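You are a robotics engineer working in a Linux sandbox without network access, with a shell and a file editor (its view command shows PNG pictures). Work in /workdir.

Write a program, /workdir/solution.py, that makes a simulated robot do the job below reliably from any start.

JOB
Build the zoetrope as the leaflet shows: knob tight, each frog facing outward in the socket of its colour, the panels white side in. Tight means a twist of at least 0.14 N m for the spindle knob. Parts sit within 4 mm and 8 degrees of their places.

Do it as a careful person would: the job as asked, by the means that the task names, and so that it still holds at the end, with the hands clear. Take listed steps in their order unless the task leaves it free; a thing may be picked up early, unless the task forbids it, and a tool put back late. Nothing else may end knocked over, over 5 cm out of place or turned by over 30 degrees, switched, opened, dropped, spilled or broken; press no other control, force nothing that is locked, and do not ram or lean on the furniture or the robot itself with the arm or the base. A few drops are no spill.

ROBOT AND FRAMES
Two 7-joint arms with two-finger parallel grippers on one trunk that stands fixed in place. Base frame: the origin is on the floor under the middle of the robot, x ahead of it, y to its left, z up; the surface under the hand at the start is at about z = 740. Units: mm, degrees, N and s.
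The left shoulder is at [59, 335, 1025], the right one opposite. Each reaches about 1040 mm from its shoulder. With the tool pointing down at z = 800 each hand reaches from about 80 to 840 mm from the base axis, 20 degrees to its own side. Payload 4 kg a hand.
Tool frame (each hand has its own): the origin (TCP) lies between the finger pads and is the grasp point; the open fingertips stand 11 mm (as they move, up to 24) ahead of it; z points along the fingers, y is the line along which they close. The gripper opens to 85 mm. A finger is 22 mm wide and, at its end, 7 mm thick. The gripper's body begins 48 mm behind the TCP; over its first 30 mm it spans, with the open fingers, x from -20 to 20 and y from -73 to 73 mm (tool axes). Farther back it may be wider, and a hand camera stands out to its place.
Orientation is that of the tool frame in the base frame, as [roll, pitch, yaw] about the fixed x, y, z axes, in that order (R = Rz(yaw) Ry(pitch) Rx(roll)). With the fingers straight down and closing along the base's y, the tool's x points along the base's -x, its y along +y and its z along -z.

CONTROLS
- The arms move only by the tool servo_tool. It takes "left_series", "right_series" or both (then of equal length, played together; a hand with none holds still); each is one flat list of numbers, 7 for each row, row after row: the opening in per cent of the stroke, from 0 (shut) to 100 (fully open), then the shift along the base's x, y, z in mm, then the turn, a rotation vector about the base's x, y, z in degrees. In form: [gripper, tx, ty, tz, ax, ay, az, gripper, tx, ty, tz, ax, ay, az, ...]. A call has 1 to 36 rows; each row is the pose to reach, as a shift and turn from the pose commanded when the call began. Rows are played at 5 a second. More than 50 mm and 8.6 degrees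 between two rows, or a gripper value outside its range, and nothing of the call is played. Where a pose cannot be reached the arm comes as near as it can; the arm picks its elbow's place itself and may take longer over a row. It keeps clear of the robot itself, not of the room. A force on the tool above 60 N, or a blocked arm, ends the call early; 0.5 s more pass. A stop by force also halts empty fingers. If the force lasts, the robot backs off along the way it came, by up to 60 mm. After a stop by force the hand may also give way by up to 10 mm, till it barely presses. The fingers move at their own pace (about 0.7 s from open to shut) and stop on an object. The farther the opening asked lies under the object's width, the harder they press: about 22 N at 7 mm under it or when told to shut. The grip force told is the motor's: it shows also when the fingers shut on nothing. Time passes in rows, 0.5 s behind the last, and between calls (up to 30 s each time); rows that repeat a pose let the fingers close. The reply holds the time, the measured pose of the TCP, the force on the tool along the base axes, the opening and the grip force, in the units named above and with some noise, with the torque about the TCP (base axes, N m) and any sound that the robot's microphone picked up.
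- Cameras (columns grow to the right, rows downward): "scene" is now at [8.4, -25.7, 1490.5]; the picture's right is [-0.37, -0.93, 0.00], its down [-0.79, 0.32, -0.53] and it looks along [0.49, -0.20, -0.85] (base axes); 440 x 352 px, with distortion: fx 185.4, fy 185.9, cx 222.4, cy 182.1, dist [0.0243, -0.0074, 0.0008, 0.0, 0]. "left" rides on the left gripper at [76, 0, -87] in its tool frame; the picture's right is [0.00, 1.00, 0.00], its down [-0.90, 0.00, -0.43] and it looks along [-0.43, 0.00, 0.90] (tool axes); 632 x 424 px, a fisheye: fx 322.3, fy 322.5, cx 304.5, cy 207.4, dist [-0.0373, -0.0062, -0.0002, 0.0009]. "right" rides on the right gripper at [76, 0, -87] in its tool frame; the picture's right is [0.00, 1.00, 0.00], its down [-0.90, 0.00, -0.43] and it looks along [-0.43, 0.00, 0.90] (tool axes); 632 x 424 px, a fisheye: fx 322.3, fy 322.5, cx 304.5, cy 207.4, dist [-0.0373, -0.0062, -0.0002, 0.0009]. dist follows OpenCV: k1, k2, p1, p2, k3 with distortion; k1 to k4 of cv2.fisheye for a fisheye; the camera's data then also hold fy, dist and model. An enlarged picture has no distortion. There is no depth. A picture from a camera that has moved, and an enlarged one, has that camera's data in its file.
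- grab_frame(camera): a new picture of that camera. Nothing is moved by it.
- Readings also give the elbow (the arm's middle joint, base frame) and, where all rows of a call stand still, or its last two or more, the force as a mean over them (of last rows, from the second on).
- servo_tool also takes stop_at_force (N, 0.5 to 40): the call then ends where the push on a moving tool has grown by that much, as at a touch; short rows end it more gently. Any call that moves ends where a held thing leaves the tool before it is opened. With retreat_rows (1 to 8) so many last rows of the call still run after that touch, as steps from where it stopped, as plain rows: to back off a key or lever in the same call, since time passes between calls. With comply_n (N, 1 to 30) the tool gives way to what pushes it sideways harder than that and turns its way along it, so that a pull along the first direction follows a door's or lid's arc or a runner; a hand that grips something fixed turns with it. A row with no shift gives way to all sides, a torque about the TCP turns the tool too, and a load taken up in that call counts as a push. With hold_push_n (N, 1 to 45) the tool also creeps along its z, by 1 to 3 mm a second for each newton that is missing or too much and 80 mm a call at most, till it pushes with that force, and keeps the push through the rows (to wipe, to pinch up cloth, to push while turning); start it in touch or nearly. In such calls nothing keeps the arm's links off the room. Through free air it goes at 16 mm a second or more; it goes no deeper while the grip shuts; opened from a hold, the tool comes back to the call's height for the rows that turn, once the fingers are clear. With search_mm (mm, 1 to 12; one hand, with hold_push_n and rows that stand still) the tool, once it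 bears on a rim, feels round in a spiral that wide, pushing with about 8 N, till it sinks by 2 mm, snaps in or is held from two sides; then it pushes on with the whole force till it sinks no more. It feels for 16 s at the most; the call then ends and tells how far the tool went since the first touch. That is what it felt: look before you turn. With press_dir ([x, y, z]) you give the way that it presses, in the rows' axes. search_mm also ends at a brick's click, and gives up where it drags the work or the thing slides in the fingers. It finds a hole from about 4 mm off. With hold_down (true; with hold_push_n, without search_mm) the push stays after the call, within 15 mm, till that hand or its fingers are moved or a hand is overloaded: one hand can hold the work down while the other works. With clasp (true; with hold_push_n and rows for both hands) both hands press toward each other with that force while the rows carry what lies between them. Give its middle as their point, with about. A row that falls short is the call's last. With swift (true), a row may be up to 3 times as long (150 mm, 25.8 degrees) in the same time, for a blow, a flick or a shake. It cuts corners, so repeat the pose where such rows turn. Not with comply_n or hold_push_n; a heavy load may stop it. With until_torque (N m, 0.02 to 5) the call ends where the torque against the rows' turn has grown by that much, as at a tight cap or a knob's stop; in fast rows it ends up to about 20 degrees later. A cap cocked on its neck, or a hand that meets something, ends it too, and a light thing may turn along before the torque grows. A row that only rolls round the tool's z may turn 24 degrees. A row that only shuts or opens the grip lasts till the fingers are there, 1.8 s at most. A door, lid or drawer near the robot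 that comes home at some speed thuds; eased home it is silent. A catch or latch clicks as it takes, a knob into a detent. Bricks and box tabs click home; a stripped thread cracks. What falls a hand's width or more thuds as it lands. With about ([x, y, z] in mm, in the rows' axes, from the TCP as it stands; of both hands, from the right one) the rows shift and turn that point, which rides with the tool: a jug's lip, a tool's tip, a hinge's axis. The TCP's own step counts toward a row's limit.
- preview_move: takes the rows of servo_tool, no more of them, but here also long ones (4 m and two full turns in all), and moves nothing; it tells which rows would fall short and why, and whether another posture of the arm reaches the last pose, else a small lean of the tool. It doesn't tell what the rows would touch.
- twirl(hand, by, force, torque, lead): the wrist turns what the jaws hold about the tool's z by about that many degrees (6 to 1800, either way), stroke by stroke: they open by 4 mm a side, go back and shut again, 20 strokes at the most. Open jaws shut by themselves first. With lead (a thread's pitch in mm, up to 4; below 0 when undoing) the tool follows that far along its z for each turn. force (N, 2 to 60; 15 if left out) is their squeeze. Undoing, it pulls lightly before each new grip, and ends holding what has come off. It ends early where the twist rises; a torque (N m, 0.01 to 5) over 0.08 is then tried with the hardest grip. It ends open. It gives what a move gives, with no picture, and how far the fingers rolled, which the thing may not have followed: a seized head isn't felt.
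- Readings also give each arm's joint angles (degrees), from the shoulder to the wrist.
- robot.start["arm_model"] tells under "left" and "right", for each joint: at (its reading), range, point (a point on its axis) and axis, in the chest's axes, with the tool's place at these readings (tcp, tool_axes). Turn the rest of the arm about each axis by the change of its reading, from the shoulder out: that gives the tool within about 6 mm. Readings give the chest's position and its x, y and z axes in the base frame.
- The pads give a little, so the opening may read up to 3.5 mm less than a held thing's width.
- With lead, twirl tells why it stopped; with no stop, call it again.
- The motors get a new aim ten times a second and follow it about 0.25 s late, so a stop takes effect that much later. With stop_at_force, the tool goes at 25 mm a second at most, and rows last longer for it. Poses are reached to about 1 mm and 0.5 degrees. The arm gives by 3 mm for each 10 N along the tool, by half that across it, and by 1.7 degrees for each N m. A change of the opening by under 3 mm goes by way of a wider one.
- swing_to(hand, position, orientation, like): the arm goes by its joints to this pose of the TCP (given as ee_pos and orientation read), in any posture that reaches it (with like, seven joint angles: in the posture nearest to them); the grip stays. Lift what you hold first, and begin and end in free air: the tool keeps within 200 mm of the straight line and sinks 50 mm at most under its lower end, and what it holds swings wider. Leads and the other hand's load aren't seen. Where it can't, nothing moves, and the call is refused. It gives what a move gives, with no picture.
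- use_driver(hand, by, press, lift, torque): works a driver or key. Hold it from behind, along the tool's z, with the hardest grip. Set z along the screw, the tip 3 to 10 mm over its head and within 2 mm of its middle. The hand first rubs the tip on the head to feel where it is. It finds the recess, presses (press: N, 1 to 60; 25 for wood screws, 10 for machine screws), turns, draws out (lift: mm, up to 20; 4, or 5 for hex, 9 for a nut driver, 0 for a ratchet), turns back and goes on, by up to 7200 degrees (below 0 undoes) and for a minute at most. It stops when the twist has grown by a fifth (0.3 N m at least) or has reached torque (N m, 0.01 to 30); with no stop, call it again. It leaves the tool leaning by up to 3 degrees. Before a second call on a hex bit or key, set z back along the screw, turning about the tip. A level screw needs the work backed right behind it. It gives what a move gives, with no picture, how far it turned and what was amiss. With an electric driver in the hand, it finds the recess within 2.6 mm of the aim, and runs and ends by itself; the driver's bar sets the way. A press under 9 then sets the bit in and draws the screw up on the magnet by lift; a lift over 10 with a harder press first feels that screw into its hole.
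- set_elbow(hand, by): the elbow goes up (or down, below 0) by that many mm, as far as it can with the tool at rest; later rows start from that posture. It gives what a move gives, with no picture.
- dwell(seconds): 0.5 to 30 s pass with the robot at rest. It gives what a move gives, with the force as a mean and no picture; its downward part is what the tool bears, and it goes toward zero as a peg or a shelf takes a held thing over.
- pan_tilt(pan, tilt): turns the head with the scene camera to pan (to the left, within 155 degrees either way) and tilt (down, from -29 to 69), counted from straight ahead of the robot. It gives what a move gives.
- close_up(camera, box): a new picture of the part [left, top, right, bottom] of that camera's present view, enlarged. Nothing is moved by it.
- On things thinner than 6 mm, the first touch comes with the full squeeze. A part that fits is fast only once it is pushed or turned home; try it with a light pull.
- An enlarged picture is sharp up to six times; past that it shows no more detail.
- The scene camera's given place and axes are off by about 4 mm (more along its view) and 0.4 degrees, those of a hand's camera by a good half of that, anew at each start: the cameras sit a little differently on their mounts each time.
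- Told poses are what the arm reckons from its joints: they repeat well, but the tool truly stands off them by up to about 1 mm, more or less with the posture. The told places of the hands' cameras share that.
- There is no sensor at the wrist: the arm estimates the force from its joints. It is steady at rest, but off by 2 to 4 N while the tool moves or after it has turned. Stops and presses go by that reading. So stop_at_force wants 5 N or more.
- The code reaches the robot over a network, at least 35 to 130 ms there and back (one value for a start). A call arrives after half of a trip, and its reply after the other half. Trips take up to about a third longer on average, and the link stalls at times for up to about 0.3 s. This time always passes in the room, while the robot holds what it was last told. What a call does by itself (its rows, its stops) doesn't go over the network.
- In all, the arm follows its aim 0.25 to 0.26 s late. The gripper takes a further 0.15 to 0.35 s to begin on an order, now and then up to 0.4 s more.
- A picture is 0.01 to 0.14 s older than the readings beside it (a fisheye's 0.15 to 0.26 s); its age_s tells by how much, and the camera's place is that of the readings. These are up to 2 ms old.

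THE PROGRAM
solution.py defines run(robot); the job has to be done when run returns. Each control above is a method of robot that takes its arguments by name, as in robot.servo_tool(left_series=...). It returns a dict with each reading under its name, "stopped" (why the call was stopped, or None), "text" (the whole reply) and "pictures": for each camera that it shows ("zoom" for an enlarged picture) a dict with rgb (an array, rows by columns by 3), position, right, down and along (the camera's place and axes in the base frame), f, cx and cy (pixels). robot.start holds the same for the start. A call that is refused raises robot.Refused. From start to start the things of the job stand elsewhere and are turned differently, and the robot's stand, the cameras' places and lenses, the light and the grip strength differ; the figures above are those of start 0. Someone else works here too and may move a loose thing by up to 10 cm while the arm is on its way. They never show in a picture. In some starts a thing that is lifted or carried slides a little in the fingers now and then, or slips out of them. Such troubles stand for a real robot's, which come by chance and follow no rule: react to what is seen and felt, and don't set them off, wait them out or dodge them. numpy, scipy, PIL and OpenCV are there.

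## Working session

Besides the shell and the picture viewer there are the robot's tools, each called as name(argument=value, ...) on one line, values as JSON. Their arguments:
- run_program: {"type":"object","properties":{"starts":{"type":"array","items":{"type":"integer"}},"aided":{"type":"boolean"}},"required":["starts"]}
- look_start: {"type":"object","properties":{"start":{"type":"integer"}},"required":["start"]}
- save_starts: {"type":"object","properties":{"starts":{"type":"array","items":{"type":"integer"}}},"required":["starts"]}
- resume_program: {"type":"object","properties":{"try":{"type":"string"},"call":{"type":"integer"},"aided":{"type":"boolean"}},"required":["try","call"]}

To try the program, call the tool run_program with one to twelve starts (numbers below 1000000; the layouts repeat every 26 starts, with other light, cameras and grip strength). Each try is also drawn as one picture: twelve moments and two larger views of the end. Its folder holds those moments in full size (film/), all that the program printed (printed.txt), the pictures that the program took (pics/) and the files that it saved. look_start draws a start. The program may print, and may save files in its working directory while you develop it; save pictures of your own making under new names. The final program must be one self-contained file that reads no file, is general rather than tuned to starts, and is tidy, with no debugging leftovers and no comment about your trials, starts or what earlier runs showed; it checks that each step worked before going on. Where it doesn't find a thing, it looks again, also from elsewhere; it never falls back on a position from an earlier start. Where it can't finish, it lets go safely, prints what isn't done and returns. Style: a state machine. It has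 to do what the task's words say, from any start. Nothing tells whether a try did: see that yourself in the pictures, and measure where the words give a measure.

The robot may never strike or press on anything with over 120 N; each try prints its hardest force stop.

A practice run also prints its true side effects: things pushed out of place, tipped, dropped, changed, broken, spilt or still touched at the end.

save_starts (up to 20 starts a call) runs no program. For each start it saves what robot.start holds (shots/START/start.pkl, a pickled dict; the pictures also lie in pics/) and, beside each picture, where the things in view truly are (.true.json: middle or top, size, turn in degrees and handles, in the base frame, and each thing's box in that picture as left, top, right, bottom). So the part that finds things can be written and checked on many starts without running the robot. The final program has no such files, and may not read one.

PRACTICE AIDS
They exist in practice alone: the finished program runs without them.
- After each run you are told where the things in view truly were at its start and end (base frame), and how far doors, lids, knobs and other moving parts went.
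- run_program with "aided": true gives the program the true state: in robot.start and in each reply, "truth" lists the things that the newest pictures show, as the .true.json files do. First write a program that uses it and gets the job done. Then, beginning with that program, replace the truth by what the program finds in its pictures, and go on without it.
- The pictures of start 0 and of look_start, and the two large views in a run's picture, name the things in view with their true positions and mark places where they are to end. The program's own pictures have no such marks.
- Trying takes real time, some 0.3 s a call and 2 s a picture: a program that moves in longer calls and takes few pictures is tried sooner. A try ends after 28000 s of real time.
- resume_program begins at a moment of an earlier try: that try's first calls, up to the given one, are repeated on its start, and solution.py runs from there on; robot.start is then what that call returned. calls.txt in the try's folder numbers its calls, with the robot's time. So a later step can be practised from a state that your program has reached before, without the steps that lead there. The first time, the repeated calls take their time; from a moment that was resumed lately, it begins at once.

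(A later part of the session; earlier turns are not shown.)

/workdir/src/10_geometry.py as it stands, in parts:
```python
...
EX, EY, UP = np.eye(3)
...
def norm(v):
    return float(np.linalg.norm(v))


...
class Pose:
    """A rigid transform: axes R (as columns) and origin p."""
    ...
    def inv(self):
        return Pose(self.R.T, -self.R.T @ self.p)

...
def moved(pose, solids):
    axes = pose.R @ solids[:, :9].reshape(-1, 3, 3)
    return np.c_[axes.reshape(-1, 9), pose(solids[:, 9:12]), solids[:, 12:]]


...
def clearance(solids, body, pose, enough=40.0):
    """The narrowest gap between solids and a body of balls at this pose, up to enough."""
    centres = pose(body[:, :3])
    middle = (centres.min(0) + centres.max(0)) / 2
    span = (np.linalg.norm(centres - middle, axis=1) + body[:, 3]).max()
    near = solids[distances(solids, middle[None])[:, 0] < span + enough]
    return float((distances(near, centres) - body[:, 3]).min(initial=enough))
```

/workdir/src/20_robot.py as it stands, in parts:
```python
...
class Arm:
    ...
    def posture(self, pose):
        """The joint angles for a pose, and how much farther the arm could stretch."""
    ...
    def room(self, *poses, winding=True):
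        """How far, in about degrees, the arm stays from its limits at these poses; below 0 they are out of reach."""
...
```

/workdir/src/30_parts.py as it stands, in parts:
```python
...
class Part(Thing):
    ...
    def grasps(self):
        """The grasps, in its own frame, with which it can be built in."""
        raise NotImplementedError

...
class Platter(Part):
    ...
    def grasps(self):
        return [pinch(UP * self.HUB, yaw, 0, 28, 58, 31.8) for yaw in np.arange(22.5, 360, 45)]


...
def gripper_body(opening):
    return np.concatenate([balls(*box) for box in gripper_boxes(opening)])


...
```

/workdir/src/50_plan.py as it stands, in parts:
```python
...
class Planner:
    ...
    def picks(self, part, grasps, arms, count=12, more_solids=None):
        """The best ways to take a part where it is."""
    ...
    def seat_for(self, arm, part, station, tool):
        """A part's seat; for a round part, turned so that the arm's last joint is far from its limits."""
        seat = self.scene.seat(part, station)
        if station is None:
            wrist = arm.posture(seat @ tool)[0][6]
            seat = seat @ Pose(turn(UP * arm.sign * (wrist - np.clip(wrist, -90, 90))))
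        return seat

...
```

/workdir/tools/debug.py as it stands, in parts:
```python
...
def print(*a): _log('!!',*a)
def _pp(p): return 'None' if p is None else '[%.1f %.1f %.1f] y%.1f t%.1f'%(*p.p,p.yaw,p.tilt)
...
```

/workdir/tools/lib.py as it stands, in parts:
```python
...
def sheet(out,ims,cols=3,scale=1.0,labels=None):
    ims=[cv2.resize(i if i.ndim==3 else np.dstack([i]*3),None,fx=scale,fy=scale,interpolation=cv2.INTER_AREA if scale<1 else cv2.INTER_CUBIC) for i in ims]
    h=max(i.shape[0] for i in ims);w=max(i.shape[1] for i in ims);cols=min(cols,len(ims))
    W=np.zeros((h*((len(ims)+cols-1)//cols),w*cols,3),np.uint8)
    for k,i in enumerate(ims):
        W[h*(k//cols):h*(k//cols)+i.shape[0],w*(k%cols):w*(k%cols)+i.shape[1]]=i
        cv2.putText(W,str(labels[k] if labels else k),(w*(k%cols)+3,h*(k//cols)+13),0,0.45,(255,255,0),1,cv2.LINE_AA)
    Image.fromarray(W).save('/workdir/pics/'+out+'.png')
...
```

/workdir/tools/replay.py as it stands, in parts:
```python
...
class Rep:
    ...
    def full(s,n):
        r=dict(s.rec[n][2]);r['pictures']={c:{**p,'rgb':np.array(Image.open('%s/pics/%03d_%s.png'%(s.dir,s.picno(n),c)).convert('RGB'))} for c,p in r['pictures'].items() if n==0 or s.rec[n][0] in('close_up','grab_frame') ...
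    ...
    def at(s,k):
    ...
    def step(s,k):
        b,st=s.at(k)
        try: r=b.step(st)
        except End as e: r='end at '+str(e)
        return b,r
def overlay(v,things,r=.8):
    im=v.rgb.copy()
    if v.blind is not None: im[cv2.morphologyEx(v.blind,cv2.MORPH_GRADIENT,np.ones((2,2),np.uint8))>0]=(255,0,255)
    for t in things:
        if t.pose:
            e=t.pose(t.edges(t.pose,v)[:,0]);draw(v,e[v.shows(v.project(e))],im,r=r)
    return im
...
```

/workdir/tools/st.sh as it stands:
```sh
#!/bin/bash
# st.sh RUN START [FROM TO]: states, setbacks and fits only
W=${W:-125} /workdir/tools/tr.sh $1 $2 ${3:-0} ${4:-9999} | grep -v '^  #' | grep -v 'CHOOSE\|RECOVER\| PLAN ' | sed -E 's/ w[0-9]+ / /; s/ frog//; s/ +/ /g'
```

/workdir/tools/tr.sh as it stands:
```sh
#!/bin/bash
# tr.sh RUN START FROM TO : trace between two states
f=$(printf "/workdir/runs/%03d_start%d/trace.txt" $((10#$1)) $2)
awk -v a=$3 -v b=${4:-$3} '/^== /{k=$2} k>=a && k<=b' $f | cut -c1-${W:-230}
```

```bash
cd /workdir && for k in 70 73 76; do W=400 tools/tr.sh 19 3 $k | sed -E "s/\(.... *t? hand\)//; s/'//g" | grep -v '^==' | cut -c1-250; done; f() { sed -E 's/ tip.*//; s/ t0.0//' | cut -c1-130; };  tools/st.sh 19 20 | grep -B2 '!!' | grep -v 'LOCATE \(red\|pink\|oran\)\|not where\|^--' | f | head -50; cd tools; cat > x.py <<'E'
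from replay import *
ims=[];lb=[]
for st,ks in ((1,[8]),(5,[15]),(3,[72]),(16,[3])):
    R=Rep(19,st)
    for k in ks:
        b,r=R.step(k)
        if R.snaps[k][0]=='CARRY': b.part.pose=R.views[-1].told@b.arm.mount.inv()@b.held
        for v in R.views[-2:]: ims.append(overlay(v,[b.part,b.scene.platter] if b.part else b.scene.things));lb.append('%d %d %s'%(st,k,R.snaps[k][0]))
sheet('a',ims,4,.6,lb)
E
python3 x.py | grep -v refit
```

```text
  #322 t697.6 servo l [566.0,-101.0,838.9] [178.7,-2.4,-79.2] F[0.8,0.4,0.2] T0.04 w26.5 q[33,60,-17,48,13,72,33] {stop_at_force: 7} {stopped: stopped in row 7 : the force on the tool changed by as much as was asked; the c}
  #323 t715.3 servo l [570.2,-103.9,832.9] [179.0,-2.2,-79.1] F[2.1,4.1,6.7] T-0.03 w24.4 q[33,61,-17,47,13,72,33] {hold_push_n: 8,search_mm: 5} {the left tool went since the first touch: [4.1,-2.3,2.1]}
!! insert: the orange frog ended 3 mm above its seat
  #334 t726.1 servo l [566.6,-97.2,841.9] [179.2,-10.9,-79.7] F[0.3,0.6,0.7] T0.03 w24.4 q[27,55,-20,61,10,58,36] {stop_at_force: 7} {stopped: stopped in row 6 : the force on the tool changed by as much as was asked; the c}
  #335 t729.4 servo l [566.1,-97.4,833.3] [179.0,-10.4,-79.5] F[0.6,-1.4,1.4] T0.07 w24.4 q[27,55,-20,61,10,58,36] {hold_push_n: 8,search_mm: 5} {stopped: stopped in row 4 : it sank and bears again,or is held from two sides; the comm,the left tool we
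!! insert: the orange frog ended 4 mm above its seat
  #345 t739.1 servo l [567.7,-96.6,841.0] [179.1,-11.2,-80.0] F[0.6,1.2,-0.7] T-0.09 w24.4 q[27,55,-20,61,10,58,37] {stop_at_force: 7} {stopped: stopped in row 6 : the force on the tool changed by as much as was asked; the c}
  #346 t756.9 servo l [570.9,-101.5,833.1] [179.4,-11.0,-79.0] F[1.0,7.6,5.9] T-0.13 w24.4 q[28,56,-19,60,10,57,35] {hold_push_n: 8,search_mm: 5} {the left tool went since the first touch: [3.2,-4.9,0.6]}
!! insert: the orange frog ended 3 mm above its seat
 platter [427.9 -110.4 772.1] y107.7 d [ 0.3 -0.2 -0.6] -0.1
== 10 LOCATE knob left t105.6 [228.3 -276.7 757.5] y81.2 t85.6 m0.52 
!! plan: there is no way to take the knob
== 73 PICK red right t747.4 [210.4 312.3 741.5] y-104.2 m0.90 c12.3 st0 spin0.0
 refit red m-0.70 d[-0. -0.5 -0. ] r[-0. -0. -0.3]
== 78 PICK red right t777.2 [209.8 312.3 738.7] y-104.1 m0.93 c12.5 st0 spin0.0
 refit red m-0.57 d[-1.4 -0.4 -0. ] r[-0. 0. -0.1]
 refit pink m0.00 d[0. 0. 0.] r[0. 0. 0.]
== 141 SEARCH red right t941.7 None m0.00 
== 146 SEARCH red right t964.1 None m0.00 
 refit panel 4 m0.95 d[-0.8 1.2 0. ] r[-0. 0. 0.1]
== 154 CARRY panel 4 left t1008.7 [364.3 299.2 751.2] y0.8 t0.3 m0.89 
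!! carry: the left arm stopped in row 17 (left hand): the held thing left the tool; the commanded pose is now the measured on
 refit panel 5 m0.94 d[ 0.7 -0.4 -0.2] r[ 0. -1. -0.2]
== 161 INSERT panel 5 left t1038.5 [379.7 6.1 807.1] y-67.4 t0.8 m0.86 c0.0 st0 spin0.0
!! insert: the panel 5 ended 12 mm above its seat
 refit panel 6 m0.96 d[ 1. -0.1 0.1] r[ 0. -1.2 -0.1]
== 171 INSERT panel 6 left t1097.8 [313.5 -58.5 807.8] y-23.5 t1.3 m0.96 c0.0 st1 spin0.0
!! insert: the panel 6 ended 5 mm above its seat
 refit panel 6 m0.90 d[0.9 0.2 0.1] r[ 0. -0.6 0.1]
== 174 INSERT panel 6 left t1126.9 [316.5 -53.0 808.6] y-27.7 t0.9 m0.96 c0.0 st1 spin0.0
!! insert: the panel 6 ended 16 mm above its seat
 refit panel 2 m0.93 d[-1.4 -0.1 0.1] r[ 0.1 0.2 -0.2]
== 212 INSERT panel 2 right t1415.9 [539.4 -170.9 808.4] y150.9 t0.3 m0.85 c0.0 st5 spin0.0
!! insert: the panel 2 ended 11 mm above its seat
 refit panel 2 m0.88 d[-0.9 -0.1 0. ] r[ 0.2 -1.1 0. ]
== 215 INSERT panel 2 right t1444.6 [538.7 -171.5 808.3] y149.5 t1.0 m0.85 c0.0 st5 spin0.0
!! insert: the panel 2 ended 10 mm above its seat
 refit panel 2 m0.93 d[ 1. 0.1 -0. ] r[0.1 0.7 0.1]
== 218 INSERT panel 2 right t1473.5 [538.2 -172.4 808.1] y151.8 t1.0 m0.85 c0.0 st5 spin0.0
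!! insert: the panel 2 ended 10 mm above its seat
== 220 SET_ASIDE panel 2 right t1495.8 [538.2 -172.4 808.1] y151.8 t1.0 m0.85 
 refit panel 2 m0.90 d[-2.3 0. -0. ] r[-0.4 -0. 0.1]
!! set_aside: the right arm fell short by 5 mm and 0 degrees
!! Not done: red, orange frog, pink frog, panel 2, panel 4.
```

View /workdir/pics/a.png

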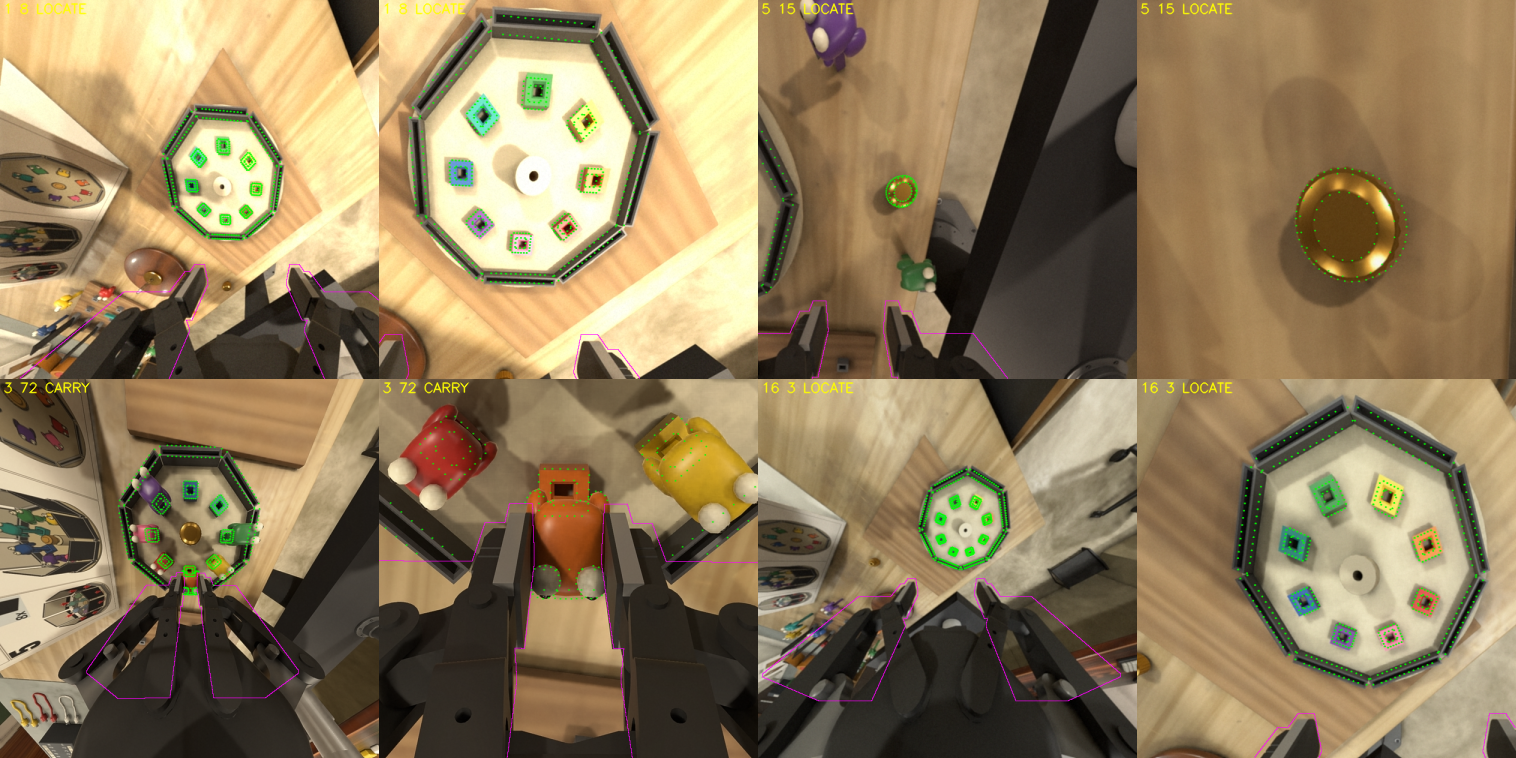

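```bash
cd /workdir/tools; cat > x.py <<'E'
from replay import *
R=Rep(19,20)
for i,x in enumerate(R.rec):
    if isinstance(x[2],dict) and x[2].get('truth') and i>400: print(i,len(x[2]['truth']),x[2]['truth'][:2]);break
names=set()
for x in R.rec:
    if isinstance(x[2],dict) and x[2].get('truth'): names|={t.get('name') for t in x[2]['truth']}
print(names)
R=Rep(19,16);b,_=R.at(4);p=b.part;pl=b.planner
for t in b.scene.things[:14]: print(t.name,_pp(t.pose)) if 0 else None
pk=pl.picks(p,p.grasps(),b.arms,24);print([(round(k.cost,1),k.arm.side) for k in pk])
for k in pk:
    tool=pl.seat_for(k.arm,p,None,k.grasp.tool)@k.grasp.tool;print(k.arm.posture(tool),k.arm.room(tool),[(t.name,round(c)) for t in b.scene.things if t.pose and t is not p for c in [clearance(moved(t.pose,t.solids),gripper_body(41),tool)] if c<10])
E
python3 x.py; cd ..; grep -v preview runs/019_start16/trace.txt | grep '^  #.* r \|^==' | sed -E 's/ F\[.* q/ q/' | cut -c1-120 | tail -32
```

```text
408 16 [{'name': 'zoetrope foot', 'centre': [428.0, -110.0, 781.0], 'size': [176.0, 176.0, 82.0], 'yaw': -114.0, 'tilt': 0, 'foot_top_z': [740.0, 822.0]}, {'name': 'zoetrope platter', 'centre': [428.0, -110.0, 792.0], 'size': [238.0, 238.0, 40.0], 'yaw': -159.0, 'tilt': 0, 'foot_top_z': [772.0, 812.0]}]
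{'drum panel', 'hopping frog', 'zoetrope platter', 'zoetrope foot'}
[]
  #78 t121.3 servo r [295.9,-594.2,983.7] [-179.9,-0.2,-74.9] q[-173,-39,-84,105,-40,81,22]  
== 18 CHOOSE platter right t121.3 w203 [356.1 -657.4 740.2] y-157.8 t3.0 m0.55 
== 19 LOCATE platter right t121.3 w203 [356.1 -657.4 740.2] y-157.8 t3.0 m0.55 
  #80 t124.7 servo r [270.2,-172.8,935.6] [-180.0,0.0,-75.0] q[-91,-65,-55,125,-49,100,-26]  
  #82 t126.1 servo r [351.8,-152.2,936.3] [179.9,0.0,-75.0] q[-99,-64,-66,113,-56,99,-34]  
  #85 t129.7 servo r [375.8,-573.4,933.2] [-180.0,0.1,-75.0] q[-170,-48,-90,103,-49,80,15]  
  #87 t131.8 servo r [294.9,-593.7,933.6] [-179.9,-0.3,-74.9] q[-175,-42,-89,111,-44,74,25]  
== 20 PLAN platter right t131.8 w218 [355.8 -656.8 738.3] y-158.0 t2.5 m0.58 
== 21 RECOVER platter right t131.8 w218 [355.8 -656.8 738.3] y-158.0 t2.5 m0.58 
  #89 t134.5 servo r [294.8,-594.3,983.5] [179.9,0.2,-75.0] q[-173,-39,-84,105,-39,81,22]  
== 22 CHOOSE platter right t134.5 w219 [355.8 -656.8 738.3] y-158.0 t2.5 m0.58 
== 23 LOCATE platter right t134.5 w219 [355.8 -656.8 738.3] y-158.0 t2.5 m0.58 
  #91 t137.8 servo r [270.0,-173.1,935.5] [-180.0,-0.1,-75.0] q[-91,-66,-55,125,-49,100,-26]  
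  #93 t139.2 servo r [352.0,-151.5,936.2] [179.9,-0.1,-75.0] q[-99,-64,-66,113,-57,99,-34]  
  #97 t142.9 servo r [334.3,-574.1,931.6] [-179.8,0.3,-104.9] q[-171,-50,-84,109,-50,82,-5]  
  #99 t144.3 servo r [416.9,-594.4,931.4] [179.9,-0.2,-105.1] q[-173,-55,-89,95,-55,87,-16]  
== 24 PLAN platter right t144.3 w232 [355.8 -657.2 749.2] y-157.8 t0.7 m0.74 
== 25 PICK platter right t144.3 w232 [355.8 -657.2 749.2] y-157.8 t0.7 m0.74 c0.9 stNone spin0.0
== 26 RECOVER platter right t144.3 w234 [355.8 -657.2 749.2] y-157.8 t0.7 m0.74 
  #108 t148.2 servo r [416.2,-594.5,981.2] [-180.0,-0.2,-105.1] q[-173,-51,-86,90,-51,92,-19]  
== 27 CHOOSE platter right t148.2 w235 [355.8 -657.2 749.2] y-157.8 t0.7 m0.74 
== 28 LOCATE platter right t148.2 w236 [355.8 -657.2 749.2] y-157.8 t0.7 m0.74 
  #110 t151.5 servo r [391.4,-173.2,935.8] [-180.0,-0.3,-105.1] q[-106,-64,-69,109,-58,99,-61]  
  #112 t153.0 servo r [309.8,-152.0,936.0] [-179.8,0.4,-105.1] q[-93,-64,-61,119,-54,99,-62]  
  #115 t156.5 servo r [335.1,-572.9,942.0] [179.7,0.0,-104.9] q[-170,-42,-90,108,-43,76,-13]  
  #117 t157.9 servo r [416.7,-594.0,941.9] [-179.9,-0.1,-105.5] q[-174,-48,-96,94,-48,82,-22]  
== 29 PLAN platter right t157.9 w248 [355.6 -657.1 750.5] y-157.8 t0.4 m0.77 
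== 30 PICK platter right t157.9 w248 [355.6 -657.1 750.5] y-157.8 t0.4 m0.77 c0.9 stNone spin0.0
  #119 t161.8 servo r [269.6,-550.1,1110.2] [180.0,-0.2,-44.5] q[-145,-13,-79,94,-13,87,22]  
== 31 RECOVER platter right t161.8 w252 [355.6 -657.1 750.5] y-157.8 t0.4 m0.77 
== 32 CHOOSE platter right t161.8 w252 [355.6 -657.1 750.5] y-157.8 t0.4 m0.77 
== 33 FINISH  right t161.8 w252  
```

```bash
cd /workdir/tools; cat > x.py <<'E'
from replay import *
R=Rep(19,0)
L=R.rec[0][2]['pictures']['right'];print({k:L[k] for k in('f','cx','cy')})
rows=[]
for i,x in enumerate(R.rec):
    if x[0]=='close_up' and x[1]['camera']=='right':
        p=x[2]['pictures']['zoom'];b=x[1]['box'];rows.append((b[2]-b[0],b,round(p['f']),round(p['cx']),round(p['cy']),i))
rows.sort()
for r in rows[::6]: print(r,R.full(r[-1])['pictures']['zoom']['rgb'].shape)
print(R.rec[rows[-1][-1]][2]['text'][:400])
E
python3 x.py
```

```text
{'f': 322.3, 'cx': 304.5, 'cy': 207.4}
(93, [262, 166, 355, 259], 2153, 288, 281, 69) (632, 632, 3)
(126, [248, 203, 374, 329], 1505, 282, 21, 80) (632, 632, 3)
(186, [276, 0, 462, 161], 822, 87, 734, 539) (632, 632, 3)
(187, [154, 0, 341, 160], 829, 519, 735, 419) (632, 632, 3)
(187, [275, 0, 462, 160], 818, 89, 734, 551) (632, 632, 3)
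(187, [276, 0, 463, 161], 816, 86, 732, 468) (632, 632, 3)
(188, [153, 0, 341, 161], 824, 520, 732, 431) (632, 632, 3)
(188, [276, 0, 464, 161], 810, 86, 730, 527) (632, 632, 3)
(192, [214, 119, 406, 311], 984, 296, 289, 329) (632, 632, 3)
(206, [205, 86, 411, 291], 896, 304, 378, 697) (632, 632, 3)
(228, [155, 0, 383, 139], 687, 426, 686, 666) (632, 632, 3)
(258, [182, 145, 440, 403], 624, 297, 140, 377) (632, 632, 3)
(263, [177, 92, 440, 355], 661, 305, 272, 611) (632, 632, 3)
(264, [177, 94, 441, 358], 656, 303, 265, 640) (632, 632, 3)
(327, [0, 1, 327, 328], 224, 481, 481, 678) (632, 632, 3)
(338, [196, 0, 534, 237], 398, 169, 502, 455) (632, 632, 3)
(363, [260, 0, 623, 350], 147, 316, 316, 618) (632, 632, 3)
(411, [102, 105, 513, 424], 318, 308, 212, 336) (632, 632, 3)
(431, [155, 0, 586, 283], 228, 142, 490, 543) (632, 632, 3)
(432, [153, 0, 585, 282], 228, 144, 488, 405) (632, 632, 3)
(433, [30, 0, 463, 283], 225, 482, 482, 466) (632, 632, 3)
(433, [32, 0, 465, 284], 224, 480, 480, 588) (632, 632, 3)
(434, [29, 0, 463, 284], 225, 482, 482, 323) (632, 632, 3)
(444, [31, 0, 475, 289], 219, 470, 470, 22) (632, 632, 3)
(465, [67, 80, 532, 424], 257, 328, 237, 347) (632, 632, 3)
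(503, [56, 0, 559, 332], 228, 308, 383, 207) (632, 632, 3)
(598, [0, 0, 598, 423], 147, 316, 316, 570) (632, 632, 3)
(632, [0, 0, 632, 424], 147, 316, 316, 175) (632, 632, 3)
0.46 times; it has an f, cx and cy of its own
```

```bash
cd /workdir/tools; cat > slides.py <<'E'
"""slides.py RUN: truth of the held part in the tool frame, per hold"""
from replay import *
import re
def holds(R):
    rd=dict(R.rec[0][2]);sn={};cur=None;out=[]
    for k,(name,n,s) in enumerate(R.snaps): sn[n+1]=(k,name,s)
    last={};st=None
    for i,x in enumerate(R.rec):
        if i in sn: st=sn[i]
        if i==0 or not isinstance(x[2],dict): continue
        r=x[2]
        if x[0] not in('close_up','grab_frame','preview_move'):
            rd.update(r)
            if r.get('stopped') and 'left the tool' in r['stopped']: out.append(('DROP',st[0],st[1],st[2]['part'],rd['time'],rd[st[2]['arm']+'_ee_pos'],r.get('sound')))
        if x[0]=='close_up' and r.get('truth') and st[1] in('PICK','CARRY','SET_ASIDE','HAND_OVER') and st[2]['part']!='knob':
            a=x[1]['camera']
            if a=='scene': continue
            T=Pose(Rotation.from_euler('xyz',rd[a+'_orientation'],degrees=True).as_matrix(),rd[a+'_ee_pos'])
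            kind=st[2]['part'].split()[0 if 'frog' not in st[2]['part'] else 1]
            c=[t for t in r['truth'] if kind in t['name']]
            if not c or not st[2]['held']: continue
            t=min(c,key=lambda t:norm(T.inv()(t['centre'])-(0,0,54*(kind=='panel'))))
            H=T@Pose(*st[2]['held']);exp=H(UP*t['size'][2]/2)
            out.append(('H',st[0],st[1],st[2]['part'],rd['time'],(t['centre']-exp)@T.R,t['tilt'],round(H.tilt),t['size']))
    return out
if __name__=='__main__':
  for d in sorted(glob.glob('/workdir/runs/%03d_*'%int(sys.argv[1]))):
    s=int(d.split('start')[1]);seen=set();n=0
    for o in holds(Rep(int(sys.argv[1]),s)):
        if o[0]=='DROP': print(s,*o);continue
        if o[1] in seen: continue
        if norm(o[5])>3 or abs(o[6]-o[7])>2: print(s,*o);seen.add(o[1])
E
python3 slides.py 19; W=250 ../tools/tr.sh 19 20 153 155 | sed -E "s/ q\[[^]]*\]//"
```

```text
0 H 45 CARRY purple frog 565.9 [ 3.   0.1 -0.4] 1 1 [29.0, 35.0, 60.0]
0 H 60 CARRY blue frog 672.1 [ 3.5  0.2 -0.9] 0 0 [29.0, 34.0, 72.0]
0 H 67 CARRY pink frog 719.4 [-38.3  44.9  64.3] 0 0 [29.0, 35.0, 60.0]
0 H 183 CARRY panel 2 1222.2 [ 2.8 -0.3 -1.7] 1 1 [76.0, 4.0, 100.0]
0 H 186 CARRY panel 2 1238.6 [ 4.3  0.6 -2.1] 5 0 [76.0, 4.0, 100.0]
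0 H 212 CARRY panel 5 1397.8 [ 6.5 -0.6 -2. ] 9 0 [76.0, 4.0, 100.0]
0 H 223 CARRY panel 6 1485.0 [ 6.9 -1.2 -2.2] 10 0 [76.0, 4.0, 100.0]
1 H 11 CARRY platter 151.6 [  1.3   0.6 -10.1] 1 0 [238.0, 238.0, 40.0]
20 H 6 CARRY platter 92.7 [0.5 0.3 4.9] 0 0 [238.0, 238.0, 40.0]
20 H 32 CARRY yellow frog 487.0 [-2.2  0.8  3.3] 2 1 [29.0, 32.0, 65.0]
20 H 60 CARRY pink frog 672.8 [19.3 46.5 71.9] 0 0 [29.0, 35.0, 60.0]
20 H 84 CARRY red frog 815.6 [ 1.7  1.  -3.2] 2 0 [29.0, 33.0, 43.0]
20 DROP 154 CARRY panel 4 1012.5 [377.3, 27.1, 954.5] None
20 H 170 CARRY panel 6 1093.8 [-0.2  0.3  8.4] 0 0 [76.0, 4.0, 100.0]
20 H 173 CARRY panel 6 1122.9 [-2.4  0.2  7.4] 0 0 [76.0, 4.0, 100.0]
20 H 176 CARRY panel 6 1150.2 [-9.7 -0.4  5.1] 7 0 [76.0, 4.0, 100.0]
20 H 190 CARRY panel 8 1247.6 [73.4 48.5 72.1] 2 0 [76.0, 4.0, 100.0]
20 H 204 CARRY panel 1 1342.3 [ 2.9 -1.1 -2.3] 0 0 [76.0, 4.0, 100.0]
20 H 211 CARRY panel 2 1411.7 [ 0.5  0.5 13.8] 0 0 [76.0, 4.0, 100.0]
20 H 214 CARRY panel 2 1440.5 [ 0.1 -1.6 13.2] 2 0 [76.0, 4.0, 100.0]
20 H 217 CARRY panel 2 1469.3 [-1.  -0.8 13. ] 0 0 [76.0, 4.0, 100.0]
20 H 220 SET_ASIDE panel 2 1500.6 [-4.5  0.1 12.7] 1 1 [76.0, 4.0, 100.0]
3 H 28 CARRY pink frog 458.8 [18.5 46.9 72.4] 0 0 [29.0, 33.0, 43.0]
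3 H 35 CARRY purple frog 498.6 [ 2.7 -0.7 -1.4] 1 0 [29.0, 35.0, 60.0]
3 H 69 CARRY orange frog 691.1 [-2.1 -1.2  2.5] 3 0 [29.0, 32.0, 53.0]
3 H 72 CARRY orange frog 719.8 [-2.1  0.2  4.5] 5 0 [29.0, 32.0, 53.0]
3 H 75 CARRY orange frog 733.0 [-1.9 -0.6  3.5] 4 0 [29.0, 32.0, 53.0]
3 H 78 CARRY orange frog 761.1 [-2.9 -0.4  4.3] 7 0 [29.0, 32.0, 53.0]
3 H 81 SET_ASIDE orange frog 792.2 [-4.4  0.5  3.4] 8 1 [29.0, 32.0, 53.0]
3 H 88 CARRY teal frog 854.4 [ 2.5 -2.2  1.7] 6 0 [29.0, 33.0, 79.0]
3 H 217 CARRY panel 8 1417.0 [ 54.4 -51.4  88.7] 0 0 [76.0, 4.0, 100.0]
== 153 PICK panel 4 left t993.3 w1097 [365.5 298.4 751.2] y0.9 t0.3 m0.89 c0.0 st0 spin0.0
  #564 t999.8 servo l [367.6,298.2,905.0] [179.6,0.1,-88.9] F[-0.9,0.2,-1.2] T0.03 w36.9  
  #565 t1001.7 servo l [367.5,298.2,905.0] [179.6,0.1,-88.9] F[-0.8,0.4,-1.3] T0.0 w19.5  
  #566 pic left
    refit panel 4 m0.95 d[-0.8  1.2  0. ] r[-0.   0.   0.1] tip [-0.8  1.2  0. ]
  #567 t1003.0 servo l [363.9,298.9,889.8] [179.9,0.0,-89.4] F[-1.2,1.1,-0.7] T0.01 w20.1  
  #568 t1005.3 servo l [365.0,299.3,855.3] [179.4,0.1,-89.0] F[0.2,-0.8,-0.5] T-0.05 w20.1 {'stop_at_force': 8} 
  #569 t1007.1 servo l [366.0,299.0,855.2] [179.4,0.1,-89.0] F[0.5,-0.7,-0.3] T0.07 w4.0  
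  #570 t1008.7 servo l [365.7,299.1,874.9] [179.4,0.1,-89.0] F[-0.9,-0.4,-0.8] T-0.04 w4.0 {'stop_at_force': 20} 
== 154 CARRY panel 4 left t1008.7 w1117 [364.3 299.2 751.2] y0.8 t0.3 m0.89 
  #572 t1012.5 servo l [377.3,27.1,954.5] [179.9,0.0,-152.7] F[-3.6,2.0,-0.3] T-0.03 w0.0  {'stopped': 'stopped in row 17 (left hand): the held thing left the tool; the commanded pose is now the','heard': 'thud'}
!! carry: the left arm stopped in row 17 (left hand): the held thing left the tool; the commanded pose is now the measured one
== 155 RECOVER panel 4 left t1012.5 w1124 [364.3 299.2 751.2] y0.8 t0.3 m0.89 
  #573 t1014.5 servo l [378.2,28.2,1004.2] [179.9,0.0,-152.5] F[-2.8,2.5,-0.2] T0.06 w0.0  
```

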